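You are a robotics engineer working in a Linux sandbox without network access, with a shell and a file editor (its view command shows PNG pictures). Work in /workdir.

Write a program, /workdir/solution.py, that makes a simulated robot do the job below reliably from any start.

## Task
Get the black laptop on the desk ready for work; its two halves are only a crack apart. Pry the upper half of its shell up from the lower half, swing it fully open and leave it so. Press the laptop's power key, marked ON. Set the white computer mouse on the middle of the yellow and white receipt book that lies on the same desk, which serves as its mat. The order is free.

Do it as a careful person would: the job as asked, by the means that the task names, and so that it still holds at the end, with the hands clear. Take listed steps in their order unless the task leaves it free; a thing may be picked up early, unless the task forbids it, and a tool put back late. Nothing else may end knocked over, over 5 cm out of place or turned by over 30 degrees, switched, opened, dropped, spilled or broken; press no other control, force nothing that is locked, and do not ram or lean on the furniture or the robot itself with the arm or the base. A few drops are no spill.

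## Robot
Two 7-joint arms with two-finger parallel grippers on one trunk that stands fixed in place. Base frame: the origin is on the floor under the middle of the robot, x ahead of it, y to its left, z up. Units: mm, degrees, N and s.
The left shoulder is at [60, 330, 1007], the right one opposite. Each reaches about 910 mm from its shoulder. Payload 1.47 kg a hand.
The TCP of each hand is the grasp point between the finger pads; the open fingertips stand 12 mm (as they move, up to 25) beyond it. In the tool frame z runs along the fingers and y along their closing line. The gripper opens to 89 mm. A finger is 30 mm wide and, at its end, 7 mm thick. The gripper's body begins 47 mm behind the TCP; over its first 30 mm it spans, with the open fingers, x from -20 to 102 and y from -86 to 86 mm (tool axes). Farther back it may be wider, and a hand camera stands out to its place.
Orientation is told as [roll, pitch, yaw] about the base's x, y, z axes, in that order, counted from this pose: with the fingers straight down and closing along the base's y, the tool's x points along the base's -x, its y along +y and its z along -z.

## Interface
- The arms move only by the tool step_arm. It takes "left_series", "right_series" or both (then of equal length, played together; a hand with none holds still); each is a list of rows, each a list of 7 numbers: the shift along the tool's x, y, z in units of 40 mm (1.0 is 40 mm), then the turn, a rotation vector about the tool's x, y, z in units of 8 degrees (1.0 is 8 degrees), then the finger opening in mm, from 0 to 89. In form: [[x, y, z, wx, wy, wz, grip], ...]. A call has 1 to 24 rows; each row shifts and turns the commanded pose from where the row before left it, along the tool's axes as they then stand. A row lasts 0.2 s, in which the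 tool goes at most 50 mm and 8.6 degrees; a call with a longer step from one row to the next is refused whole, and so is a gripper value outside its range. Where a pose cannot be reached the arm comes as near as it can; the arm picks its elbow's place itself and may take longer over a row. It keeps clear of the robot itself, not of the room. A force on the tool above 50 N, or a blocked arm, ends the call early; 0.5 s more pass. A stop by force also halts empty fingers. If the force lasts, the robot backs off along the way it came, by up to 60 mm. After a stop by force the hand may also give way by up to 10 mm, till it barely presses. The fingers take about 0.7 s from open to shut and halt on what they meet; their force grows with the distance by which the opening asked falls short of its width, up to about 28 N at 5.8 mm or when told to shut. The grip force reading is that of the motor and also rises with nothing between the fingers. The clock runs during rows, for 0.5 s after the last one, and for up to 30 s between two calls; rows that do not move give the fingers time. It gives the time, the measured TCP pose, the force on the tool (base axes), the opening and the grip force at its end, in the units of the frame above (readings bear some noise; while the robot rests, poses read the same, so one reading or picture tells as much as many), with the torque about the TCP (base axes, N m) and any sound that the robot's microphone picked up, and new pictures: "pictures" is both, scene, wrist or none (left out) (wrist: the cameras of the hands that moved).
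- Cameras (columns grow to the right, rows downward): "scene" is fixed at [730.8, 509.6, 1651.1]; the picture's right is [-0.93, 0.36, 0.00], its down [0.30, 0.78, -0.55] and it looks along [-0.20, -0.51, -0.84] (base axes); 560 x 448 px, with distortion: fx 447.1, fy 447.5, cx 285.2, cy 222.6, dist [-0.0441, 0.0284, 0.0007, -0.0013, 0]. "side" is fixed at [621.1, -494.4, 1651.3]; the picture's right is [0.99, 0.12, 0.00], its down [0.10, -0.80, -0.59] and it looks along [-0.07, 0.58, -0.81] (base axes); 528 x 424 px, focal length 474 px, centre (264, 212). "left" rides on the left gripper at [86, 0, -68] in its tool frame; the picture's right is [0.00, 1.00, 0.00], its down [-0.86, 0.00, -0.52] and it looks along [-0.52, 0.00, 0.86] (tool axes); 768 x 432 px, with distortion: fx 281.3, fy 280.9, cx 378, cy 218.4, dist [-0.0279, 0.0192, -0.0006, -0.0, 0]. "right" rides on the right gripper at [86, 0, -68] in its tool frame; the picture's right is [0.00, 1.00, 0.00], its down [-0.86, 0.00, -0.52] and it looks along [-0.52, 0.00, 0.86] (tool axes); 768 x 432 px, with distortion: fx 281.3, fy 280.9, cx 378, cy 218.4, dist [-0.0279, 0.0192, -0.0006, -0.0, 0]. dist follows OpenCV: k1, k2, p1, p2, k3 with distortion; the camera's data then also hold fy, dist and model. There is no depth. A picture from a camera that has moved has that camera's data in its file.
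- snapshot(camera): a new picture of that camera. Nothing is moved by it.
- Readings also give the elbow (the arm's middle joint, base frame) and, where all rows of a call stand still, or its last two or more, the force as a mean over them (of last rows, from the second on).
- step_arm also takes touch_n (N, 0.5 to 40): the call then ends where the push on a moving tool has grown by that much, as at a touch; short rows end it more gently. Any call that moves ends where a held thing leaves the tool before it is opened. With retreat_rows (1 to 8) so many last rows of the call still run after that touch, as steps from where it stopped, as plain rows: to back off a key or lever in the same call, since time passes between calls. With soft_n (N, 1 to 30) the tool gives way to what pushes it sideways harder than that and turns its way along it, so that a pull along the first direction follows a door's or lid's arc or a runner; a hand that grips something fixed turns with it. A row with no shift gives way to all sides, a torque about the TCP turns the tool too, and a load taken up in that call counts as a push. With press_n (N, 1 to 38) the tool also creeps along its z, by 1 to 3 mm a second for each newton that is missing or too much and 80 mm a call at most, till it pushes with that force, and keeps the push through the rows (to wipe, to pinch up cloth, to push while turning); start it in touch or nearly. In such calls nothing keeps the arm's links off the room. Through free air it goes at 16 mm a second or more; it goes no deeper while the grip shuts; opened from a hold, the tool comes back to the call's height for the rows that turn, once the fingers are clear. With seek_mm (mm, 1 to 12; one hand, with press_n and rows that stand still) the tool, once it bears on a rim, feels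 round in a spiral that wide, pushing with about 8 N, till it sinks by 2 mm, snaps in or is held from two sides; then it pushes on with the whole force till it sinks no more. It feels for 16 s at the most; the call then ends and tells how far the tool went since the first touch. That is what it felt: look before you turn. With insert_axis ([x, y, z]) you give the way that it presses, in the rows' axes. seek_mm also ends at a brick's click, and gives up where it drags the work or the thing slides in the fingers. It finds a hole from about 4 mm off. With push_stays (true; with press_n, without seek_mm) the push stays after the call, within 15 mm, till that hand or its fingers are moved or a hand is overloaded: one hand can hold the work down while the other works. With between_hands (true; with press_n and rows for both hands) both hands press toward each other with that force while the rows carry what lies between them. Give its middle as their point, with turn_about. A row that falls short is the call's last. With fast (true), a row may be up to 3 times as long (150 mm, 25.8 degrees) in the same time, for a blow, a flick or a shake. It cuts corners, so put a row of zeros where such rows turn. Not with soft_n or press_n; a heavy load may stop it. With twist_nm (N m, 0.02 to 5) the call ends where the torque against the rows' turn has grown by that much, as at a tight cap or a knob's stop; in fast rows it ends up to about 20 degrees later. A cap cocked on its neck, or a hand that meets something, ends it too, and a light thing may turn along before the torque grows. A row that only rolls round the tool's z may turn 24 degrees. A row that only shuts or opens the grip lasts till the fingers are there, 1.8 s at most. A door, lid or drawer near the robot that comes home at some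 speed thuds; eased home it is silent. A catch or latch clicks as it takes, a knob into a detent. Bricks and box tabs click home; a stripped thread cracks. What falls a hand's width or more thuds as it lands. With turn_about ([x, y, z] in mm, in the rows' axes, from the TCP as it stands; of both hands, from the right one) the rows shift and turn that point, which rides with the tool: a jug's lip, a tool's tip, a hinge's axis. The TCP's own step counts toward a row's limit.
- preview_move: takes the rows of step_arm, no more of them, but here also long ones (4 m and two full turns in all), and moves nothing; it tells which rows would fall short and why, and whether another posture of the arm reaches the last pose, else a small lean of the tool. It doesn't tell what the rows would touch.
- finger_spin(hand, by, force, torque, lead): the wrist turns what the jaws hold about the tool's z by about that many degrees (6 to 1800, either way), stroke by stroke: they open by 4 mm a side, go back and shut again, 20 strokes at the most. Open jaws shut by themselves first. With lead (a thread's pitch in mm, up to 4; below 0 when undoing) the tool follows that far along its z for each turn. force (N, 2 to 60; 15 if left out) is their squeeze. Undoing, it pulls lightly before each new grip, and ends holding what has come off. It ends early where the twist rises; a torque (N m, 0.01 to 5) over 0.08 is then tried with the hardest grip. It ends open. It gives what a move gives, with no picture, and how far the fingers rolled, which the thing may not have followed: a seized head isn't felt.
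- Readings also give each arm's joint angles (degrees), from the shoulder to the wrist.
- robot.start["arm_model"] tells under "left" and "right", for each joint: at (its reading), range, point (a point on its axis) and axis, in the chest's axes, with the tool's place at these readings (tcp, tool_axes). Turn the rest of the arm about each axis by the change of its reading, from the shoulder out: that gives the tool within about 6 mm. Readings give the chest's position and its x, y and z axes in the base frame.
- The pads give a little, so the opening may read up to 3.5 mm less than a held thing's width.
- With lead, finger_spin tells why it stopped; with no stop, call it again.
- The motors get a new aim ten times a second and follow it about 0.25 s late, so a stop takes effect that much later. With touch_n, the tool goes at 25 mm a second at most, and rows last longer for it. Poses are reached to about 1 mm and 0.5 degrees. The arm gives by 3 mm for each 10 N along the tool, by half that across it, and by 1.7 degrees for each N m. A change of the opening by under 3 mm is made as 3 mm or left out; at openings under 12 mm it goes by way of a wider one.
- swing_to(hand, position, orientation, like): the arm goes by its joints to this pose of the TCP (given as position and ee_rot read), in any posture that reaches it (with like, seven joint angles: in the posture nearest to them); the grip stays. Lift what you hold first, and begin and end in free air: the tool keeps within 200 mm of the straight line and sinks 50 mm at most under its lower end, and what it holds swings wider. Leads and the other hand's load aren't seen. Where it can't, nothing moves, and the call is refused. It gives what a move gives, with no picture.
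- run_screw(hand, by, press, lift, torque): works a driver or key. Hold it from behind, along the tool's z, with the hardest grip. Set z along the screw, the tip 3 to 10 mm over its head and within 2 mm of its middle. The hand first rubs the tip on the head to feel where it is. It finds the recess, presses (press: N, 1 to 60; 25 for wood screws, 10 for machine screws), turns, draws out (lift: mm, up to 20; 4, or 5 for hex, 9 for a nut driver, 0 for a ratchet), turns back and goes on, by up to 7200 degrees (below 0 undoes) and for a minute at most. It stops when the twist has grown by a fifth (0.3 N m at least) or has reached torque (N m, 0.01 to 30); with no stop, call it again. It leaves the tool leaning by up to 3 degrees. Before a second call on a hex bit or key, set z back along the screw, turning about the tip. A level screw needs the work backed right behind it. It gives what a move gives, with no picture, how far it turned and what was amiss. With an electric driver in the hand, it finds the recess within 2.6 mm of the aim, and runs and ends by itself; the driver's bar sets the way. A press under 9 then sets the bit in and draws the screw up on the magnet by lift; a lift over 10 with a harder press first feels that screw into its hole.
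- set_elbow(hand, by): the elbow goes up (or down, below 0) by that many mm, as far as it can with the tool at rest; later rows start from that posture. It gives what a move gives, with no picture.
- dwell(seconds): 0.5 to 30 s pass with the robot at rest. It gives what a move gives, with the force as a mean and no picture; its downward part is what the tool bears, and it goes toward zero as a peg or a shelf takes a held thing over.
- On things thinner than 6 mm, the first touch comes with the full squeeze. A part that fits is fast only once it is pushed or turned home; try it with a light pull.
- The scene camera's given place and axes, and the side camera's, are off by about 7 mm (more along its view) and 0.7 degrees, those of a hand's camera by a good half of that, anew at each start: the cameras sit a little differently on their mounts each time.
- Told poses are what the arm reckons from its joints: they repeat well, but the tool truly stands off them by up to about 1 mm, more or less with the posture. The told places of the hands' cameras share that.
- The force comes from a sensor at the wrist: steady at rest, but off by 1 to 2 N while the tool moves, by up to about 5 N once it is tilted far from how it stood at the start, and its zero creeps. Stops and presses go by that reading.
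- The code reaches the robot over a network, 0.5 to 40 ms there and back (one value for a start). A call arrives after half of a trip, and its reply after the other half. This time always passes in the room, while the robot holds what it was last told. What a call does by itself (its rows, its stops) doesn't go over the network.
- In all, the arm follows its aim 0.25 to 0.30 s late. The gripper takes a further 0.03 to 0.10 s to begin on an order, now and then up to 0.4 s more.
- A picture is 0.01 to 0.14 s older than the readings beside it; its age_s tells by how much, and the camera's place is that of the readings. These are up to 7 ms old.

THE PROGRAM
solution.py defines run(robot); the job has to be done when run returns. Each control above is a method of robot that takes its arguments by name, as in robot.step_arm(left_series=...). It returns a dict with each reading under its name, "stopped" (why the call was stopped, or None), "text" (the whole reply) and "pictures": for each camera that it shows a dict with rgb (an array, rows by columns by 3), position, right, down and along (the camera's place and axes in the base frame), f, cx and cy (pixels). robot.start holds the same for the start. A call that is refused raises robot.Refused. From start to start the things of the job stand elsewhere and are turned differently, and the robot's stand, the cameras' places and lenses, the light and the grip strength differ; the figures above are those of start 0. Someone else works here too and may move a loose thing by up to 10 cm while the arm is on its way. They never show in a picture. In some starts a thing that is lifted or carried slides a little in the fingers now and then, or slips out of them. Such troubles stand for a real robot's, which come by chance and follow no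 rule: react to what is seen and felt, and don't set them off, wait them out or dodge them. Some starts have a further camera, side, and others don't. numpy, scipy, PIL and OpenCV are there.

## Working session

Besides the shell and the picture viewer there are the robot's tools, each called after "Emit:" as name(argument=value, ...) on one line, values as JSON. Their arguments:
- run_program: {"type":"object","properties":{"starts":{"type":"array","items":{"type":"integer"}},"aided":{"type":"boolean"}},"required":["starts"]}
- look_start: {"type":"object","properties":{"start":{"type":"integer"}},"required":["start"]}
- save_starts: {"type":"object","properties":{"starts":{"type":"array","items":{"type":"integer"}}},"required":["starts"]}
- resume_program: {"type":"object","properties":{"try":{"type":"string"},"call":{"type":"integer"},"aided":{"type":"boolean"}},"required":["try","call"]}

Start 0 reads:
clock: 0.0
left_position: [352.1, 172.5, 1178.0]
left_ee_rot: [-0.1, 0.0, -0.1]
left_contact_force: [0.0, 0.0, 0.0]
left_ft_torque: [0.0, 0.0, 0.0]
left_opening: 88.9
left_finger_force: 0.0
left_joint angles: [75.1, -30.0, -30.4, 104.6, -14.9, 101.4, -134.9]
left_elbow: [57.8, 441.0, 1283.0]
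right_position: [357.7, -159.5, 1093.7]
right_ee_rot: [0.0, 0.0, 0.0]
right_contact_force: [0.0, 0.0, 0.0]
right_ft_torque: [0.0, 0.0, 0.0]
right_opening: 88.9
right_finger_force: 0.1
right_joint angles: [57.6, -28.2, -20.7, 120.7, -9.7, 86.0, -140.2]
right_elbow: [25.0, -420.0, 1288.0]
chest position: [-0.0, 0.2, 1007.1]
chest axes: [[1.0, 0.0, 0.0], [0.0, 1.0, 0.0], [0.0, 0.0, 1.0]]
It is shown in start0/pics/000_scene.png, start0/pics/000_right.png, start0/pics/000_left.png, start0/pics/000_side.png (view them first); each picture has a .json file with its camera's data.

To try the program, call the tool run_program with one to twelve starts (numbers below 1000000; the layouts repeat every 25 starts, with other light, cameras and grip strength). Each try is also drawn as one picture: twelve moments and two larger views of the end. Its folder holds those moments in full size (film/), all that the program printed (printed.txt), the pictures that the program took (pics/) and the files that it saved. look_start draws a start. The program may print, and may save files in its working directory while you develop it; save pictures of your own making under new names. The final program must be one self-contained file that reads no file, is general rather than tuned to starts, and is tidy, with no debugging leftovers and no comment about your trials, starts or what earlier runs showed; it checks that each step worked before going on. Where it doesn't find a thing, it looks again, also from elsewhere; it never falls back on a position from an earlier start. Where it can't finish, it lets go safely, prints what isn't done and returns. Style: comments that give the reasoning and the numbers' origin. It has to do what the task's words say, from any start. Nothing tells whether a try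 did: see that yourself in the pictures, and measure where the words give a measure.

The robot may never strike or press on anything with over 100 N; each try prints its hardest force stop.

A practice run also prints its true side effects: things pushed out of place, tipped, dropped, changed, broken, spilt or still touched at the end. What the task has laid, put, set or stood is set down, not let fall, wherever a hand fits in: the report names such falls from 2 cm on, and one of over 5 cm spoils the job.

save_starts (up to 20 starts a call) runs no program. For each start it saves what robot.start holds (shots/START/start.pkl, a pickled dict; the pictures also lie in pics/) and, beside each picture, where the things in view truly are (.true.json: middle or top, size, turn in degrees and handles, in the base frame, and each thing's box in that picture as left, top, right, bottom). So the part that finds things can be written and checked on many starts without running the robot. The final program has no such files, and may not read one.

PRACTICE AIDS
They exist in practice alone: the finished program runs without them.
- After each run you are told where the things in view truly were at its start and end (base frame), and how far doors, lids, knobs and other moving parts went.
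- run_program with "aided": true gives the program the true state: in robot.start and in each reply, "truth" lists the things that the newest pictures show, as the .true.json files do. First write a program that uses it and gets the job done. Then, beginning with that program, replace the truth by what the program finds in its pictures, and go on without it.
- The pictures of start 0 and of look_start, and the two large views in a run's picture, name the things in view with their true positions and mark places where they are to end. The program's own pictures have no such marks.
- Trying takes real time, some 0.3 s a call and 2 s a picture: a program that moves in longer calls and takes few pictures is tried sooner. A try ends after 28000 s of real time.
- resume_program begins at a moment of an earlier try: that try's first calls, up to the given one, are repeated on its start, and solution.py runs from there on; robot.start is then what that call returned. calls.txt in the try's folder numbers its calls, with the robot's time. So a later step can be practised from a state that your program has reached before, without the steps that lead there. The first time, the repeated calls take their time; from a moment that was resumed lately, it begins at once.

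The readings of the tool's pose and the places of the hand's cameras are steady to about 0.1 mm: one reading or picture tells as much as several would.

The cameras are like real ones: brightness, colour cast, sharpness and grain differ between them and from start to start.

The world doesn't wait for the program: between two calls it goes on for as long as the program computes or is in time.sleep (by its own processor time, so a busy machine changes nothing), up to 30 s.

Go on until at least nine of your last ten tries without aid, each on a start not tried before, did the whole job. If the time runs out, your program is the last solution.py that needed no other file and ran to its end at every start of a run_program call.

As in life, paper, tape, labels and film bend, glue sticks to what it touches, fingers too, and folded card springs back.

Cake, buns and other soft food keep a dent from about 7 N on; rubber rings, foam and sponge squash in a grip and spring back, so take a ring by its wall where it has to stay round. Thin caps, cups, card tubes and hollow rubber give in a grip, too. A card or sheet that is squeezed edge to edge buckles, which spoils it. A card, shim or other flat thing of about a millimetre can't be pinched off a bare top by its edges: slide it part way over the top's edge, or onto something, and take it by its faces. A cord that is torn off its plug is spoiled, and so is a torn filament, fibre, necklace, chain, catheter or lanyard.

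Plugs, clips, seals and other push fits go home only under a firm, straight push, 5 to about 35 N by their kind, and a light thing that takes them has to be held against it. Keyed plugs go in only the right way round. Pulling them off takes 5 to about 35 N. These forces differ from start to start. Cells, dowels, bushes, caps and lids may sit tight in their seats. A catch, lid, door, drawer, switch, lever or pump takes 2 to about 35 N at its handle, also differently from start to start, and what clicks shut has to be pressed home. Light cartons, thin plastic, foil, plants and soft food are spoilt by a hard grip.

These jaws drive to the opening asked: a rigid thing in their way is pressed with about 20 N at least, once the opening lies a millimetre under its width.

```bash
cd /workdir; ls -laR . | head -50; cat start0/pics/*.json; nproc; python3 -V; pip list 2>/dev/null
```

```text
.:
total 16
drwxr-xr-x  4 agent agent 4096 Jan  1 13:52 .
drwxr-xr-x 22 root  root  4096 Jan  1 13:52 ..
drwxr-xr-x  2 agent agent 4096 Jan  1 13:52 pics
drwxr-xr-x  3 agent agent 4096 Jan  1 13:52 start0

./pics:
total 8
drwxr-xr-x 2 agent agent 4096 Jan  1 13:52 .
drwxr-xr-x 4 agent agent 4096 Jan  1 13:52 ..

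./start0:
total 12
drwxr-xr-x 3 agent agent 4096 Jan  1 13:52 .
drwxr-xr-x 4 agent agent 4096 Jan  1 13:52 ..
drwxr-xr-x 2 agent agent 4096 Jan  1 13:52 pics

./start0/pics:
total 1816
drwxr-xr-x 2 agent agent   4096 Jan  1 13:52 .
drwxr-xr-x 3 agent agent   4096 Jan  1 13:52 ..
-rw-r--r-- 1 agent agent    270 Jan  1  1970 000_left.json
-rw-r--r-- 1 agent agent 452821 Jan  1  1970 000_left.png
-rw-r--r-- 1 agent agent    271 Jan  1  1970 000_right.json
-rw-r--r-- 1 agent agent 530217 Jan  1  1970 000_right.png
-rw-r--r-- 1 agent agent    273 Jan  1  1970 000_scene.json
-rw-r--r-- 1 agent agent 449248 Jan  1  1970 000_scene.png
-rw-r--r-- 1 agent agent    196 Jan  1  1970 000_side.json
-rw-r--r-- 1 agent agent 396773 Jan  1  1970 000_side.png
{"position": [264.3, 172.8, 1245.3], "right": [0.0013, 1.0, -0.003], "down": [0.8559, 0.0005, 0.5171], "along": [0.5171, -0.0032, -0.8559], "f": 281.3, "cx": 378.0, "cy": 218.4, "fy": 280.9, "dist": [-0.0279, 0.0192, -0.0006, -0.0, 0], "model": "radial", "age_s": 0.033}{"position": [270.5, -159.5, 1160.5], "right": [0.0005, 1.0, -0.001], "down": [0.8559, 0.0001, 0.5171], "along": [0.5171, -0.0011, -0.8559], "f": 281.3, "cx": 378.0, "cy": 218.4, "fy": 280.9, "dist": [-0.0279, 0.0192, -0.0006, -0.0, 0], "model": "radial", "age_s": 0.027}{"position": [730.8, 509.6, 1651.1], "right": [-0.9329, 0.36, 0.0], "down": [0.3016, 0.7816, -0.5461], "along": [-0.1966, -0.5095, -0.8377], "f": 447.1, "cx": 285.2, "cy": 222.6, "fy": 447.5, "dist": [-0.0441, 0.0284, 0.0007, -0.0013, 0], "model": "radial", "age_s": 0.028}{"position": [621.1, -494.4, 1651.3], "right": [0.9924, 0.1232, 0.0], "down": [0.0998, -0.8044, -0.5857], "along": [-0.0721, 0.5812, -0.8106], "f": 474.1, "cx": 264.0, "cy": 212.0, "age_s": 0.029}2
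Python 3.13.15
```

View /workdir/start0/pics/000_scene.png

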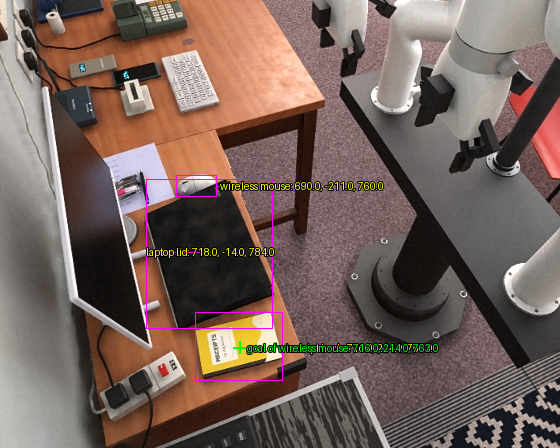

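View /workdir/start0/pics/000_right.png

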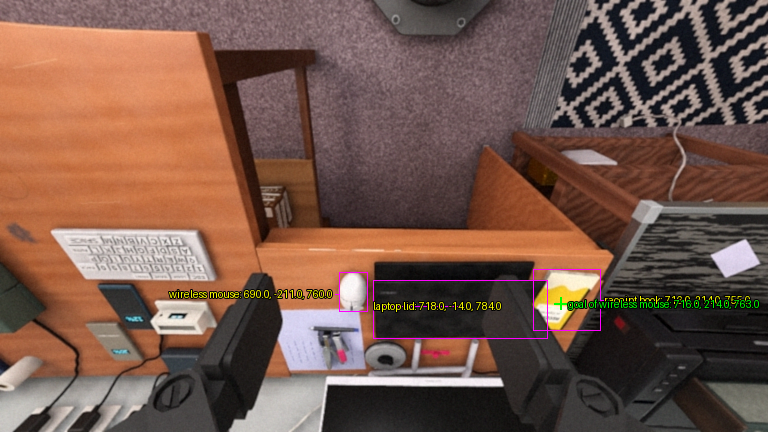

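View /workdir/start0/pics/000_left.png

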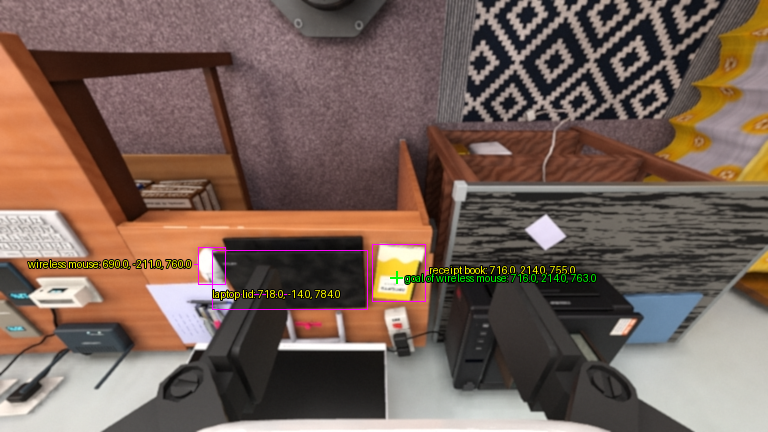

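View /workdir/start0/pics/000_side.png

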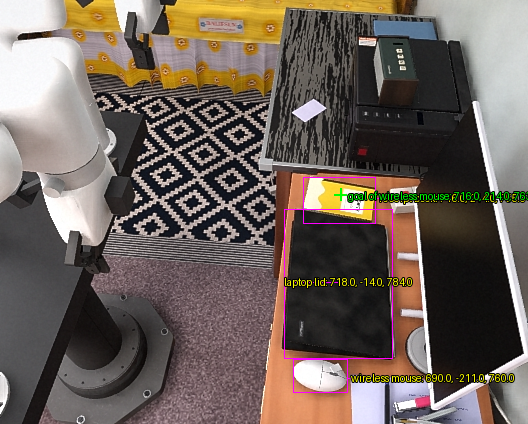

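Emit:
save_starts(starts=[0,1,2,3,4,5,6,7,8,9,10,11,12])

```text
shots/0: start.pkl, pics/000_scene.true.json, pics/000_right.true.json, pics/000_left.true.json, pics/000_side.true.json
shots/1: start.pkl, pics/000_scene.true.json, pics/000_right.true.json, pics/000_left.true.json, pics/000_side.true.json
shots/2: start.pkl, pics/000_scene.true.json, pics/000_right.true.json, pics/000_left.true.json, pics/000_side.true.json
shots/3: start.pkl, pics/000_scene.true.json, pics/000_right.true.json, pics/000_left.true.json, pics/000_side.true.json
shots/4: start.pkl, pics/000_scene.true.json, pics/000_right.true.json, pics/000_left.true.json, pics/000_side.true.json
shots/5: start.pkl, pics/000_scene.true.json, pics/000_right.true.json, pics/000_left.true.json, pics/000_side.true.json
shots/6: start.pkl, pics/000_scene.true.json, pics/000_right.true.json, pics/000_left.true.json, pics/000_side.true.json
shots/7: start.pkl, pics/000_scene.true.json, pics/000_right.true.json, pics/000_left.true.json, pics/000_side.true.json
shots/8: start.pkl, pics/000_scene.true.json, pics/000_right.true.json, pics/000_left.true.json, pics/000_side.true.json
shots/9: start.pkl, pics/000_scene.true.json, pics/000_right.true.json, pics/000_left.true.json, pics/000_side.true.json
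shots/10: start.pkl, pics/000_scene.true.json, pics/000_right.true.json, pics/000_left.true.json, pics/000_side.true.json
shots/11: start.pkl, pics/000_scene.true.json, pics/000_right.true.json, pics/000_left.true.json, pics/000_side.true.json
shots/12: start.pkl, pics/000_scene.true.json, pics/000_right.true.json, pics/000_left.true.json, pics/000_side.true.json
```

```bash
cd /workdir; ls -R shots/0 shots/1; for f in shots/0/pics/*.true.json; do echo $f; cat $f; echo; done; python3 -c "
import pickle
d=pickle.load(open('shots/0/start.pkl','rb'))
for k,v in d.items():
    if k=='pictures':
        for c,p in v.items(): print(c,{a:(b if a!='rgb' else b.shape) for a,b in p.items()})
    else: print(k,v)
"; python3 -c "import cv2,scipy,numpy,PIL;print(cv2.__version__,scipy.__version__,numpy.__version__,PIL.__version__)"; python3 -c "import matplotlib"; python3 -c "import sklearn"
```

```text
shots/0:
pics
start.pkl

shots/0/pics:
000_left.json
000_left.png
000_left.true.json
000_right.json
000_right.png
000_right.true.json
000_scene.json
000_scene.png
000_scene.true.json
000_side.json
000_side.png
000_side.true.json

shots/1:
pics
start.pkl

shots/1/pics:
000_left.json
000_left.png
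000_left.true.json
000_right.json
000_right.png
000_right.true.json
000_scene.json
000_scene.png
000_scene.true.json
000_side.json
000_side.png
000_side.true.json
shots/0/pics/000_left.true.json
{"time_s": 0.0, "things": [{"name": "laptop lid", "centre": [718.0, -14.0, 784.0], "handles": [[616.0, -16.0, 802.0]], "moves": "turns", "axis": [-0.02, 1.0, 0.0], "pivot": [819.0, -12.0, 764.0], "now": 10.0, "shut_open": [0.0, 95.0], "box": [212, 250, 367, 309]}, {"name": "wireless mouse", "centre": [690.0, -211.0, 760.0], "size": [44.0, 72.0, 20.0], "yaw": 85.0, "tilt": 0, "foot_top_z": [750.0, 770.0], "box": [198, 247, 225, 284]}, {"name": "receipt book", "centre": [716.0, 214.0, 755.0], "size": [100.0, 160.0, 10.0], "yaw": -96.0, "tilt": 0, "foot_top_z": [750.0, 760.0], "box": [372, 244, 425, 301]}]}
shots/0/pics/000_right.true.json
{"time_s": 0.0, "things": [{"name": "laptop lid", "centre": [718.0, -14.0, 784.0], "handles": [[616.0, -16.0, 802.0]], "moves": "turns", "axis": [-0.02, 1.0, 0.0], "pivot": [819.0, -12.0, 764.0], "now": 10.0, "shut_open": [0.0, 95.0], "box": [373, 280, 547, 338]}, {"name": "wireless mouse", "centre": [690.0, -211.0, 760.0], "size": [44.0, 72.0, 20.0], "yaw": 85.0, "tilt": 0, "foot_top_z": [750.0, 770.0], "box": [339, 272, 367, 311]}, {"name": "receipt book", "centre": [716.0, 214.0, 755.0], "size": [100.0, 160.0, 10.0], "yaw": -96.0, "tilt": 0, "foot_top_z": [750.0, 760.0], "box": [533, 269, 600, 330]}]}
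shots/0/pics/000_scene.true.json
{"time_s": 0.0, "things": [{"name": "laptop lid", "centre": [718.0, -14.0, 784.0], "handles": [[616.0, -16.0, 802.0]], "moves": "turns", "axis": [-0.02, 1.0, 0.0], "pivot": [819.0, -12.0, 764.0], "now": 10.0, "shut_open": [0.0, 95.0], "box": [146, 179, 272, 328]}, {"name": "wireless mouse", "centre": [690.0, -211.0, 760.0], "size": [44.0, 72.0, 20.0], "yaw": 85.0, "tilt": 0, "foot_top_z": [750.0, 770.0], "box": [176, 175, 216, 196]}, {"name": "receipt book", "centre": [716.0, 214.0, 755.0], "size": [100.0, 160.0, 10.0], "yaw": -96.0, "tilt": 0, "foot_top_z": [750.0, 760.0], "box": [195, 312, 282, 380]}]}
shots/0/pics/000_side.true.json
{"time_s": 0.0, "things": [{"name": "laptop lid", "centre": [718.0, -14.0, 784.0], "handles": [[616.0, -16.0, 802.0]], "moves": "turns", "axis": [-0.02, 1.0, 0.0], "pivot": [819.0, -12.0, 764.0], "now": 10.0, "shut_open": [0.0, 95.0], "box": [284, 209, 392, 358]}, {"name": "wireless mouse", "centre": [690.0, -211.0, 760.0], "size": [44.0, 72.0, 20.0], "yaw": 85.0, "tilt": 0, "foot_top_z": [750.0, 770.0], "box": [293, 359, 347, 392]}, {"name": "receipt book", "centre": [716.0, 214.0, 755.0], "size": [100.0, 160.0, 10.0], "yaw": -96.0, "tilt": 0, "foot_top_z": [750.0, 760.0], "box": [303, 177, 375, 223]}]}
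stopped None
text clock: 0.0
left_position: [352.1, 172.5, 1178.0]
left_ee_rot: [-0.1, 0.0, -0.1]
left_contact_force: [0.0, 0.0, 0.0]
left_ft_torque: [0.0, 0.0, 0.0]
left_opening: 88.9
left_finger_force: 0.0
left_joint angles: [75.1, -30.0, -30.4, 104.6, -14.9, 101.4, -134.9]
left_elbow: [57.8, 441.0, 1283.0]
right_position: [357.7, -159.5, 1093.7]
right_ee_rot: [0.0, 0.0, 0.0]
right_contact_force: [0.0, 0.0, 0.0]
right_ft_torque: [0.0, 0.0, 0.0]
right_opening: 88.9
right_finger_force: 0.1
right_joint angles: [57.6, -28.2, -20.7, 120.7, -9.7, 86.0, -140.2]
right_elbow: [25.0, -420.0, 1288.0]
chest position: [-0.0, 0.2, 1007.1]
chest axes: [[1.0, 0.0, 0.0], [0.0, 1.0, 0.0], [0.0, 0.0, 1.0]]
clock 0.0
left_position [352.1, 172.5, 1178.0]
left_ee_rot [-0.1, 0.0, -0.1]
left_contact_force [0.0, 0.0, 0.0]
left_ft_torque [0.0, 0.0, 0.0]
left_opening 88.9
left_finger_force 0.0
left_joint angles [75.1, -30.0, -30.4, 104.6, -14.9, 101.4, -134.9]
left_elbow [57.8, 441.0, 1283.0]
right_position [357.7, -159.5, 1093.7]
right_ee_rot [0.0, 0.0, 0.0]
right_contact_force [0.0, 0.0, 0.0]
right_ft_torque [0.0, 0.0, 0.0]
right_opening 88.9
right_finger_force 0.1
right_joint angles [57.6, -28.2, -20.7, 120.7, -9.7, 86.0, -140.2]
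right_elbow [25.0, -420.0, 1288.0]
chest position [-0.0, 0.2, 1007.1]
chest axes [[1.0, 0.0, 0.0], [0.0, 1.0, 0.0], [0.0, 0.0, 1.0]]
scene {'position': array([ 730.8,  509.6, 1651.1]), 'right': array([-0.9329,  0.36  ,  0.    ]), 'down': array([ 0.3016,  0.7816, -0.5461]), 'along': array([-0.1966, -0.5095, -0.8377]), 'f': 447.1, 'cx': 285.2, 'cy': 222.6, 'fy': 447.5, 'dist': array([-0.0441,  0.0284,  0.0007, -0.0013,  0.    ]), 'model': 'radial', 'age_s': 0.028, 'rgb': (448, 560, 3)}
right {'position': array([ 270.5, -159.5, 1160.5]), 'right': array([ 5.e-04,  1.e+00, -1.e-03]), 'down': array([8.559e-01, 1.000e-04, 5.171e-01]), 'along': array([ 0.5171, -0.0011, -0.8559]), 'f': 281.3, 'cx': 378.0, 'cy': 218.4, 'fy': 280.9, 'dist': array([-0.0279,  0.0192, -0.0006, -0.    ,  0.    ]), 'model': 'radial', 'age_s': 0.027, 'rgb': (432, 768, 3)}
left {'position': array([ 264.3,  172.8, 1245.3]), 'right': array([ 0.0013,  1.    , -0.003 ]), 'down': array([8.559e-01, 5.000e-04, 5.171e-01]), 'along': array([ 0.5171, -0.0032, -0.8559]), 'f': 281.3, 'cx': 378.0, 'cy': 218.4, 'fy': 280.9, 'dist': array([-0.0279,  0.0192, -0.0006, -0.    ,  0.    ]), 'model': 'radial', 'age_s': 0.033, 'rgb': (432, 768, 3)}
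side {'position': array([ 621.1, -494.4, 1651.3]), 'right': array([0.9924, 0.1232, 0.    ]), 'down': array([ 0.0998, -0.8044, -0.5857]), 'along': array([-0.0721,  0.5812, -0.8106]), 'f': 474.1, 'cx': 264.0, 'cy': 212.0, 'age_s': 0.029, 'rgb': (424, 528, 3)}
arm_model {'left': {'at': [75.15, -30.01, -30.41, 104.63, -14.87, 101.36, -134.89], 'range': [[-175.0, 175.0], [-116.0, 118.0], [-175.0, 175.0], [-3.0, 181.0], [-175.0, 175.0], [-95.0, 178.0], [-175.0, 175.0]], 'point': [[60.0, 330.0, 0.0], [60.0, 330.0, 0.0], [22.4, 471.6, 253.7], [58.2, 440.6, 276.4], [298.6, 227.2, 417.7], [298.6, 227.2, 417.7], [352.1, 173.0, 320.9]], 'axis': [[0.0, 0.0, -1.0], [0.9666, 0.2564, 0.0], [0.1282, -0.4834, -0.866], [0.7212, 0.6448, -0.2532], [-0.691, 0.695, -0.1985], [0.7094, 0.7048, -0.0017], [0.0001, 0.0023, 1.0]], 'slides': [False, False, False, False, False, False, False], 'tcp': [352.1, 172.7, 171.1], 'tool_axes': [[-1.0, 0.0013, 0.0001], [0.0013, 1.0, -0.0023], [-0.0001, -0.0023, -1.0]]}, 'right': {'at': [57.56, -28.23, -20.71, 120.74, -9.65, 85.99, -140.17], 'range': [[-175.0, 175.0], [-116.0, 118.0], [-175.0, 175.0], [-3.0, 181.0], [-175.0, 175.0], [-95.0, 178.0], [-175.0, 175.0]], 'point': [[60.0, -330.0, 0.0], [60.0, -330.0, 0.0], [-14.3, -447.0, 258.2], [24.5, -420.4, 281.4], [299.4, -208.2, 333.6], [299.4, -208.2, 333.6], [357.7, -159.5, 236.6]], 'axis': [[0.0, 0.0, 1.0], [-0.8439, 0.5365, 0.0], [-0.2537, -0.3992, 0.8811], [-0.6223, 0.7647, 0.1672], [0.7662, 0.6388, -0.07], [-0.6404, 0.7681, 0.0], [-0.0001, -0.0001, -1.0]], 'slides': [False, False, False, False, False, False, False], 'tcp': [357.7, -159.5, 86.8], 'tool_axes': [[-1.0, 0.0003, 0.0001], [0.0003, 1.0, -0.0001], [-0.0001, -0.0001, -1.0]]}}
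4.12.0 1.16.1 2.3.5 12.3.0Traceback (most recent call last):
  File "<string>", line 1, in <module>
    import matplotlib
ModuleNotFoundError: No module named 'matplotlib'
Traceback (most recent call last):
  File "<string>", line 1, in <module>
    import sklearn
ModuleNotFoundError: No module named 'sklearn'
```

Emit:
save_starts(starts=[13,14,15,16,17,18,19,20,21,22,23,24])

```text
shots/13: start.pkl, pics/000_scene.true.json, pics/000_right.true.json, pics/000_left.true.json, pics/000_side.true.json
shots/14: start.pkl, pics/000_scene.true.json, pics/000_right.true.json, pics/000_left.true.json, pics/000_side.true.json
shots/15: start.pkl, pics/000_scene.true.json, pics/000_right.true.json, pics/000_left.true.json, pics/000_side.true.json
shots/16: start.pkl, pics/000_scene.true.json, pics/000_right.true.json, pics/000_left.true.json, pics/000_side.true.json
shots/17: start.pkl, pics/000_scene.true.json, pics/000_right.true.json, pics/000_left.true.json, pics/000_side.true.json
shots/18: start.pkl, pics/000_scene.true.json, pics/000_right.true.json, pics/000_left.true.json, pics/000_side.true.json
shots/19: start.pkl, pics/000_scene.true.json, pics/000_right.true.json, pics/000_left.true.json, pics/000_side.true.json
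shots/20: start.pkl, pics/000_scene.true.json, pics/000_right.true.json, pics/000_left.true.json, pics/000_side.true.json
shots/21: start.pkl, pics/000_scene.true.json, pics/000_right.true.json, pics/000_left.true.json, pics/000_side.true.json
shots/22: start.pkl, pics/000_scene.true.json, pics/000_right.true.json, pics/000_left.true.json, pics/000_side.true.json
shots/23: start.pkl, pics/000_scene.true.json, pics/000_right.true.json, pics/000_left.true.json, pics/000_side.true.json
shots/24: start.pkl, pics/000_scene.true.json, pics/000_right.true.json, pics/000_left.true.json, pics/000_side.true.json
```

```bash
cd /workdir; mkdir -p dev; cat > dev/summ.py <<'E'
import pickle,json,glob,cv2,numpy as np
for s in range(25):
    d=pickle.load(open(f'shots/{s}/start.pkl','rb'))
    T={}
    for f in glob.glob(f'shots/{s}/pics/*.true.json'):
        for t in json.load(open(f))['things']: T[t['name']]=t
    l=T['laptop lid'];m=T['wireless mouse'];b=T['receipt book']
    print(s,'lid',l['centre'],l['handles'],l['axis'],l['pivot'],l['now'],l['shut_open'],'| M',m['centre'],m['size'],m['yaw'],'| B',b['centre'],b['size'],b['yaw'],set(T)-{'laptop lid','wireless mouse','receipt book'})
    print('    ',d['left_position'],d['left_ee_rot'],d['right_position'],d['right_ee_rot'],d['chest position'],{c:(p['rgb'].shape[:2],p['f'],p['position'].round().tolist()) for c,p in d['pictures'].items()})
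for cam in ['scene','right','left','side']:
  for k,rng in enumerate([range(0,9),range(9,18),range(18,25)]):
    ims=[]
    for s in rng:
        d=pickle.load(open(f'shots/{s}/start.pkl','rb'))
        if cam in d['pictures']:
            im=d['pictures'][cam]['rgb'][:,:,::-1].copy()
        else: im=np.zeros((100,100,3),np.uint8)
        W,H=(560,448) if cam in('scene','side') else (640,360)
        im=cv2.resize(im,(W,H)); cv2.putText(im,str(s),(10,30),0,1,(0,255,0),2); ims.append(im)
    while len(ims)<9: ims.append(ims[0]*0)
    cv2.imwrite(f'dev/m_{cam}{k}.jpg',np.vstack([np.hstack(ims[i:i+3]) for i in (0,3,6)]))
E
python3 dev/summ.py
```

```text
0 lid [718.0, -14.0, 784.0] [[616.0, -16.0, 802.0]] [-0.02, 1.0, 0.0] [819.0, -12.0, 764.0] 10.0 [0.0, 95.0] | M [690.0, -211.0, 760.0] [44.0, 72.0, 20.0] 85.0 | B [716.0, 214.0, 755.0] [100.0, 160.0, 10.0] -96.0 set()
     [352.1, 172.5, 1178.0] [-0.1, 0.0, -0.1] [357.7, -159.5, 1093.7] [0.0, 0.0, 0.0] [-0.0, 0.2, 1007.1] {'scene': ((448, 560), 447.1, [731.0, 510.0, 1651.0]), 'right': ((432, 768), 281.3, [270.0, -160.0, 1160.0]), 'left': ((432, 768), 281.3, [264.0, 173.0, 1245.0]), 'side': ((424, 528), 474.1, [621.0, -494.0, 1651.0])}
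1 lid [668.0, -14.0, 784.0] [[566.0, -16.0, 802.0]] [-0.02, 1.0, 0.0] [769.0, -12.0, 764.0] 10.0 [0.0, 95.0] | M [605.0, -292.0, 760.0] [44.0, 72.0, 20.0] 8.0 | B [610.0, 248.0, 755.0] [100.0, 160.0, 10.0] -94.0 set()
     [377.6, 102.5, 1167.2] [0.1, 0.1, 0.0] [353.6, -167.7, 1128.4] [0.0, 0.0, 0.0] [-0.1, 0.1, 1006.9] {'scene': ((448, 560), 568.9, [654.0, -935.0, 1754.0]), 'right': ((432, 768), 281.3, [267.0, -168.0, 1195.0]), 'left': ((432, 768), 281.3, [291.0, 101.0, 1234.0]), 'side': ((424, 528), 433.7, [705.0, 625.0, 1530.0])}
2 lid [668.0, -14.0, 784.0] [[566.0, -16.0, 802.0]] [-0.02, 1.0, 0.0] [769.0, -12.0, 764.0] 10.0 [0.0, 95.0] | M [649.0, -271.0, 760.0] [44.0, 72.0, 20.0] -57.0 | B [616.0, 213.0, 755.0] [100.0, 160.0, 10.0] -94.0 set()
     [369.4, 131.1, 1107.0] [0.0, 0.0, 0.0] [351.7, -172.2, 1159.5] [0.0, 0.0, 0.0] [0.0, 0.1, 1007.2] {'scene': ((448, 560), 478.5, [625.0, -561.0, 1617.0]), 'right': ((432, 768), 281.3, [266.0, -172.0, 1227.0]), 'left': ((432, 768), 281.3, [284.0, 130.0, 1174.0]), 'side': ((424, 528), 431.2, [655.0, 514.0, 1617.0])}
3 lid [718.0, -64.0, 784.0] [[616.0, -66.0, 802.0]] [-0.02, 1.0, 0.0] [819.0, -62.0, 764.0] 10.0 [0.0, 95.0] | M [677.0, -317.0, 760.0] [44.0, 72.0, 20.0] 52.0 | B [686.0, 189.0, 755.0] [100.0, 160.0, 10.0] 64.0 set()
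     [368.9, 130.5, 1159.3] [0.0, 0.0, 0.0] [351.6, -173.2, 1159.1] [0.0, 0.0, -0.1] [0.1, -0.2, 1006.8] {'scene': ((448, 560), 434.2, [693.0, -612.0, 1634.0]), 'right': ((432, 768), 281.3, [264.0, -173.0, 1226.0]), 'left': ((432, 768), 281.3, [282.0, 132.0, 1227.0]), 'side': ((424, 528), 428.6, [699.0, 598.0, 1562.0])}
4 lid [718.0, -14.0, 784.0] [[616.0, -16.0, 802.0]] [-0.02, 1.0, 0.0] [819.0, -12.0, 764.0] 10.0 [0.0, 95.0] | M [691.0, -264.0, 760.0] [44.0, 72.0, 20.0] 148.0 | B [710.0, 235.0, 755.0] [100.0, 160.0, 10.0] 0.0 set()
     [379.5, 98.5, 1104.6] [-0.1, 0.0, 0.1] [347.5, -180.1, 1137.7] [0.0, 0.0, 0.0] [0.2, -0.1, 1007.1] {'scene': ((448, 560), 496.8, [624.0, -514.0, 1671.0]), 'right': ((432, 768), 281.3, [262.0, -180.0, 1205.0]), 'left': ((432, 768), 281.3, [294.0, 98.0, 1172.0]), 'side': ((424, 528), 495.1, [781.0, 680.0, 1479.0])}
5 lid [718.0, -14.0, 784.0] [[616.0, -16.0, 802.0]] [-0.02, 1.0, 0.0] [819.0, -12.0, 764.0] 10.0 [0.0, 95.0] | M [660.0, -265.0, 760.0] [44.0, 72.0, 20.0] -12.0 | B [710.0, 235.0, 755.0] [100.0, 160.0, 10.0] 0.0 set()
     [376.3, 109.1, 1121.1] [0.0, 0.0, -0.1] [363.9, -146.2, 1101.6] [0.0, -0.1, 0.0] [-0.0, -0.1, 1006.9] {'scene': ((448, 560), 479.4, [701.0, -572.0, 1608.0]), 'right': ((432, 768), 281.3, [278.0, -146.0, 1168.0]), 'left': ((432, 768), 281.3, [291.0, 108.0, 1188.0]), 'side': ((424, 528), 461.1, [693.0, 584.0, 1608.0])}
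6 lid [668.0, -14.0, 784.0] [[566.0, -16.0, 802.0]] [-0.02, 1.0, 0.0] [769.0, -12.0, 764.0] 10.0 [0.0, 95.0] | M [637.0, -274.0, 760.0] [44.0, 72.0, 20.0] -90.0 | B [660.0, 235.0, 755.0] [100.0, 160.0, 10.0] 0.0 set()
     [367.0, 137.0, 1122.9] [0.0, -0.1, 0.0] [343.0, -189.3, 1156.5] [0.0, 0.0, 0.0] [0.1, -0.3, 1007.0] {'scene': ((448, 560), 472.5, [767.0, -674.0, 1442.0]), 'right': ((432, 768), 281.3, [256.0, -190.0, 1223.0]), 'left': ((432, 768), 281.3, [280.0, 136.0, 1190.0]), 'side': ((424, 528), 508.9, [290.0, 722.0, 1390.0])}
7 lid [668.0, -14.0, 784.0] [[566.0, -16.0, 802.0]] [-0.02, 1.0, 0.0] [769.0, -12.0, 764.0] 10.0 [0.0, 95.0] | M [619.0, -357.0, 760.0] [44.0, 72.0, 20.0] 91.0 | B [684.0, 251.0, 755.0] [100.0, 160.0, 10.0] 93.0 set()
     [381.5, 90.2, 1132.8] [0.0, 0.0, 0.0] [347.4, -181.3, 1105.6] [0.1, 0.0, -0.2] [-0.1, 0.2, 1007.0] {'scene': ((448, 560), 429.3, [748.0, 479.0, 1696.0]), 'right': ((432, 768), 281.3, [260.0, -181.0, 1172.0]), 'left': ((432, 768), 281.3, [294.0, 90.0, 1200.0]), 'side': ((424, 528), 493.6, [335.0, -553.0, 1696.0])}
8 lid [668.0, -14.0, 784.0] [[566.0, -16.0, 802.0]] [-0.02, 1.0, 0.0] [769.0, -12.0, 764.0] 10.0 [0.0, 95.0] | M [650.0, -257.0, 760.0] [44.0, 72.0, 20.0] 144.0 | B [660.0, 235.0, 755.0] [100.0, 160.0, 10.0] 0.0 set()
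     [372.0, 121.7, 1134.2] [0.0, 0.0, 0.0] [360.1, -154.9, 1130.8] [0.0, 0.0, -0.1] [0.1, -0.1, 1007.1] {'scene': ((448, 560), 568.9, [770.0, 938.0, 1714.0]), 'right': ((432, 768), 281.3, [274.0, -155.0, 1198.0]), 'left': ((432, 768), 281.3, [287.0, 122.0, 1202.0]), 'side': ((424, 528), 582.5, [671.0, -939.0, 1718.0])}
9 lid [718.0, 36.0, 784.0] [[616.0, 34.0, 802.0]] [-0.02, 1.0, 0.0] [819.0, 38.0, 764.0] 10.0 [0.0, 95.0] | M [656.0, -211.0, 760.0] [44.0, 72.0, 20.0] 154.0 | B [694.0, 291.0, 755.0] [100.0, 160.0, 10.0] -93.0 set()
     [360.6, 152.8, 1135.6] [0.0, 0.0, 0.0] [369.2, -130.3, 1150.1] [0.0, 0.0, 0.0] [0.0, 0.1, 1007.1] {'scene': ((448, 560), 478.6, [667.0, -567.0, 1578.0]), 'right': ((432, 768), 281.3, [282.0, -130.0, 1217.0]), 'left': ((432, 768), 281.3, [273.0, 153.0, 1203.0]), 'side': ((424, 528), 419.1, [735.0, 646.0, 1578.0])}
10 lid [718.0, -14.0, 784.0] [[616.0, -16.0, 802.0]] [-0.02, 1.0, 0.0] [819.0, -12.0, 764.0] 10.0 [0.0, 95.0] | M [627.0, -359.0, 760.0] [44.0, 72.0, 20.0] 132.0 | B [710.0, 235.0, 755.0] [100.0, 160.0, 10.0] 0.0 set()
     [367.6, 134.5, 1124.7] [0.0, 0.0, 0.0] [345.8, -183.9, 1124.5] [0.0, 0.0, 0.0] [0.0, 0.0, 1006.9] {'scene': ((448, 560), 408.9, [800.0, 534.0, 1634.0]), 'right': ((432, 768), 281.3, [259.0, -183.0, 1192.0]), 'left': ((432, 768), 281.3, [280.0, 135.0, 1192.0]), 'side': ((424, 528), 465.8, [584.0, -617.0, 1674.0])}
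11 lid [668.0, -14.0, 784.0] [[566.0, -16.0, 802.0]] [-0.02, 1.0, 0.0] [769.0, -12.0, 764.0] 10.0 [0.0, 95.0] | M [593.0, -238.0, 760.0] [44.0, 72.0, 20.0] 89.0 | B [660.0, 235.0, 755.0] [100.0, 160.0, 10.0] 0.0 set()
     [371.3, 125.6, 1177.1] [0.0, 0.0, 0.0] [351.8, -171.7, 1175.5] [0.0, -0.1, 0.0] [0.0, 0.0, 1006.9] {'scene': ((448, 560), 460.8, [783.0, 678.0, 1458.0]), 'right': ((432, 768), 281.3, [265.0, -171.0, 1242.0]), 'left': ((432, 768), 281.3, [284.0, 126.0, 1244.0]), 'side': ((424, 528), 496.8, [552.0, -670.0, 1457.0])}
12 lid [718.0, 36.0, 784.0] [[616.0, 34.0, 802.0]] [-0.02, 1.0, 0.0] [819.0, 38.0, 764.0] 10.0 [0.0, 95.0] | M [628.0, -214.0, 760.0] [44.0, 72.0, 20.0] 3.0 | B [687.0, 272.0, 755.0] [100.0, 160.0, 10.0] -103.0 set()
     [355.9, 163.5, 1173.0] [-0.1, -0.1, 0.0] [348.0, -179.8, 1115.6] [0.0, 0.0, 0.0] [0.0, 0.1, 1007.0] {'scene': ((448, 560), 474.4, [367.0, -675.0, 1407.0]), 'right': ((432, 768), 281.3, [262.0, -180.0, 1182.0]), 'left': ((432, 768), 281.3, [270.0, 164.0, 1240.0]), 'side': ((424, 528), 534.4, [214.0, 699.0, 1407.0])}
13 lid [718.0, 36.0, 784.0] [[616.0, 34.0, 802.0]] [-0.02, 1.0, 0.0] [819.0, 38.0, 764.0] 10.0 [0.0, 95.0] | M [664.0, -236.0, 760.0] [44.0, 72.0, 20.0] -83.0 | B [673.0, 283.0, 755.0] [100.0, 160.0, 10.0] 85.0 set()
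     [364.8, 142.5, 1130.4] [0.0, 0.0, 0.0] [362.8, -146.5, 1133.2] [0.0, 0.0, 0.0] [-0.0, 0.0, 1007.0] {'scene': ((448, 560), 456.8, [572.0, 778.0, 1406.0]), 'right': ((432, 768), 281.3, [277.0, -146.0, 1200.0]), 'left': ((432, 768), 281.3, [277.0, 144.0, 1197.0]), 'side': ((424, 528), 469.6, [592.0, -701.0, 1406.0])}
14 lid [668.0, -14.0, 784.0] [[566.0, -16.0, 802.0]] [-0.02, 1.0, 0.0] [769.0, -12.0, 764.0] 10.0 [0.0, 95.0] | M [626.0, -218.0, 760.0] [44.0, 72.0, 20.0] 110.0 | B [633.0, 243.0, 755.0] [100.0, 160.0, 10.0] 78.0 {'left mouse button'}
     [360.1, 154.3, 1167.4] [0.0, -0.1, 0.1] [418.9, -196.7, 1089.2] [0.0, 0.0, 0.0] [-0.1, -0.0, 1006.9] {'scene': ((448, 560), 434.0, [790.0, 507.0, 1628.0]), 'right': ((432, 768), 281.3, [333.0, -196.0, 1156.0]), 'left': ((432, 768), 281.3, [275.0, 154.0, 1234.0]), 'side': ((424, 528), 462.2, [722.0, -597.0, 1514.0])}
15 lid [718.0, -64.0, 784.0] [[616.0, -66.0, 802.0]] [-0.02, 1.0, 0.0] [819.0, -62.0, 764.0] 10.0 [0.0, 95.0] | M [687.0, -384.0, 760.0] [44.0, 72.0, 20.0] -142.0 | B [710.0, 185.0, 755.0] [100.0, 160.0, 10.0] 0.0 set()
     [373.7, 117.4, 1116.1] [0.0, 0.0, 0.1] [319.6, -226.0, 1148.0] [0.0, 0.1, 0.0] [-0.2, 0.0, 1006.9] {'scene': ((448, 560), 391.0, [889.0, 501.0, 1580.0]), 'right': ((432, 768), 281.3, [233.0, -226.0, 1215.0]), 'left': ((432, 768), 281.3, [287.0, 116.0, 1183.0]), 'side': ((424, 528), 444.6, [739.0, -724.0, 1580.0])}
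16 lid [718.0, -14.0, 784.0] [[616.0, -16.0, 802.0]] [-0.02, 1.0, 0.0] [819.0, -12.0, 764.0] 10.0 [0.0, 95.0] | M [693.0, -307.0, 760.0] [44.0, 72.0, 20.0] -83.0 | B [678.0, 245.0, 755.0] [100.0, 160.0, 10.0] -88.0 set()
     [360.2, 152.7, 1098.3] [0.1, 0.0, -0.1] [356.0, -162.7, 1110.5] [0.0, 0.0, 0.0] [0.0, -0.0, 1006.9] {'scene': ((448, 560), 462.2, [664.0, -533.0, 1672.0]), 'right': ((432, 768), 281.3, [270.0, -163.0, 1177.0]), 'left': ((432, 768), 281.3, [274.0, 152.0, 1166.0]), 'side': ((424, 528), 582.5, [458.0, 706.0, 1951.0])}
17 lid [718.0, -14.0, 784.0] [[616.0, -16.0, 802.0]] [-0.02, 1.0, 0.0] [819.0, -12.0, 764.0] 10.0 [0.0, 95.0] | M [617.0, -351.0, 760.0] [44.0, 72.0, 20.0] -17.0 | B [677.0, 216.0, 755.0] [100.0, 160.0, 10.0] -93.0 set()
     [381.3, 87.7, 1085.0] [0.0, 0.0, 0.0] [361.0, -151.7, 1090.2] [0.0, 0.0, 0.0] [-0.0, -0.1, 1007.0] {'scene': ((448, 560), 471.6, [659.0, -676.0, 1601.0]), 'right': ((432, 768), 281.3, [275.0, -151.0, 1157.0]), 'left': ((432, 768), 281.3, [295.0, 88.0, 1152.0]), 'side': ((424, 528), 472.3, [744.0, 538.0, 1600.0])}
18 lid [718.0, -14.0, 784.0] [[616.0, -16.0, 802.0]] [-0.02, 1.0, 0.0] [819.0, -12.0, 764.0] 10.0 [0.0, 95.0] | M [672.0, -309.0, 760.0] [44.0, 72.0, 20.0] 36.0 | B [703.0, 217.0, 755.0] [100.0, 160.0, 10.0] -88.0 set()
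     [362.4, 149.1, 1155.8] [0.0, 0.0, 0.0] [331.5, -208.8, 1143.6] [0.0, -0.1, 0.0] [0.0, -0.1, 1007.1] {'scene': ((448, 560), 568.9, [828.0, -698.0, 1986.0]), 'right': ((432, 768), 281.3, [246.0, -209.0, 1210.0]), 'left': ((432, 768), 281.3, [277.0, 149.0, 1223.0]), 'side': ((424, 528), 482.6, [573.0, 466.0, 1700.0])}
19 lid [668.0, -14.0, 784.0] [[566.0, -16.0, 802.0]] [-0.02, 1.0, 0.0] [769.0, -12.0, 764.0] 10.0 [0.0, 95.0] | M [575.0, -296.0, 760.0] [44.0, 72.0, 20.0] -176.0 | B [660.0, 235.0, 755.0] [100.0, 160.0, 10.0] 0.0 set()
     [369.1, 130.5, 1108.3] [0.0, 0.0, 0.0] [363.0, -146.7, 1187.3] [0.0, -0.1, 0.1] [0.2, 0.0, 1007.0] {'scene': ((448, 560), 388.9, [809.0, 520.0, 1615.0]), 'right': ((432, 768), 281.3, [276.0, -147.0, 1254.0]), 'left': ((432, 768), 281.3, [282.0, 130.0, 1176.0]), 'side': ((424, 528), 487.2, [482.0, -604.0, 1615.0])}
20 lid [668.0, 36.0, 784.0] [[566.0, 34.0, 802.0]] [-0.02, 1.0, 0.0] [769.0, 38.0, 764.0] 10.0 [0.0, 95.0] | M [601.0, -254.0, 760.0] [44.0, 72.0, 20.0] 140.0 | B [631.0, 286.0, 755.0] [100.0, 160.0, 10.0] 76.0 set()
     [366.6, 137.6, 1168.7] [0.0, 0.0, 0.0] [371.6, -123.6, 1143.8] [0.0, 0.1, 0.0] [-0.1, 0.1, 1007.0] {'scene': ((448, 560), 458.2, [818.0, -680.0, 1409.0]), 'right': ((432, 768), 281.3, [285.0, -124.0, 1211.0]), 'left': ((432, 768), 281.3, [280.0, 137.0, 1236.0]), 'side': ((424, 528), 427.5, [833.0, 732.0, 1409.0])}
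21 lid [668.0, 36.0, 784.0] [[566.0, 34.0, 802.0]] [-0.02, 1.0, 0.0] [769.0, 38.0, 764.0] 10.0 [0.0, 95.0] | M [585.0, -159.0, 760.0] [44.0, 72.0, 20.0] 89.0 | B [660.0, 285.0, 755.0] [100.0, 160.0, 10.0] 0.0 {'left mouse button'}
     [352.0, 171.6, 1116.6] [0.0, 0.0, 0.0] [360.1, -153.6, 1101.9] [0.0, 0.0, 0.0] [-0.0, 0.0, 1007.1] {'scene': ((448, 560), 534.8, [620.0, -405.0, 1645.0]), 'right': ((432, 768), 281.3, [273.0, -154.0, 1169.0]), 'left': ((432, 768), 281.3, [264.0, 171.0, 1184.0]), 'side': ((424, 528), 447.2, [670.0, 704.0, 1530.0])}
22 lid [718.0, -14.0, 784.0] [[616.0, -16.0, 802.0]] [-0.02, 1.0, 0.0] [819.0, -12.0, 764.0] 10.0 [0.0, 95.0] | M [701.0, -323.0, 760.0] [44.0, 72.0, 20.0] -143.0 | B [710.0, 235.0, 755.0] [100.0, 160.0, 10.0] 0.0 set()
     [358.1, 158.3, 1138.4] [0.0, 0.0, 0.0] [365.0, -142.0, 1140.5] [0.0, 0.0, 0.0] [-0.0, -0.1, 1007.0] {'scene': ((448, 560), 456.9, [602.0, 544.0, 1658.0]), 'right': ((432, 768), 281.3, [279.0, -142.0, 1207.0]), 'left': ((432, 768), 281.3, [273.0, 158.0, 1206.0]), 'side': ((424, 528), 426.6, [776.0, -559.0, 1658.0])}
23 lid [718.0, 36.0, 784.0] [[616.0, 34.0, 802.0]] [-0.02, 1.0, 0.0] [819.0, 38.0, 764.0] 10.0 [0.0, 95.0] | M [645.0, -284.0, 760.0] [44.0, 72.0, 20.0] 85.0 | B [710.0, 285.0, 755.0] [100.0, 160.0, 10.0] 0.0 set()
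     [370.0, 126.8, 1135.2] [0.0, 0.0, 0.0] [367.2, -135.0, 1188.7] [0.0, 0.0, 0.0] [-0.0, 0.1, 1007.2] {'scene': ((448, 560), 465.0, [701.0, 795.0, 1398.0]), 'right': ((432, 768), 281.3, [280.0, -135.0, 1256.0]), 'left': ((432, 768), 281.3, [283.0, 128.0, 1202.0]), 'side': ((424, 528), 582.5, [21.0, -899.0, 1564.0])}
24 lid [668.0, 36.0, 784.0] [[566.0, 34.0, 802.0]] [-0.02, 1.0, 0.0] [769.0, 38.0, 764.0] 10.0 [0.0, 95.0] | M [585.0, -205.0, 760.0] [44.0, 72.0, 20.0] 140.0 | B [674.0, 288.0, 755.0] [100.0, 160.0, 10.0] -102.0 {'left mouse button'}
     [339.6, 194.5, 1135.5] [0.1, 0.2, 0.2] [360.5, -153.9, 1111.2] [0.0, 0.0, 0.0] [-0.0, 0.1, 1006.9] {'scene': ((448, 560), 409.9, [853.0, 601.0, 1587.0]), 'right': ((432, 768), 281.3, [274.0, -154.0, 1178.0]), 'left': ((432, 768), 281.3, [254.0, 194.0, 1203.0]), 'side': ((424, 528), 489.3, [710.0, -580.0, 1560.0])}
```

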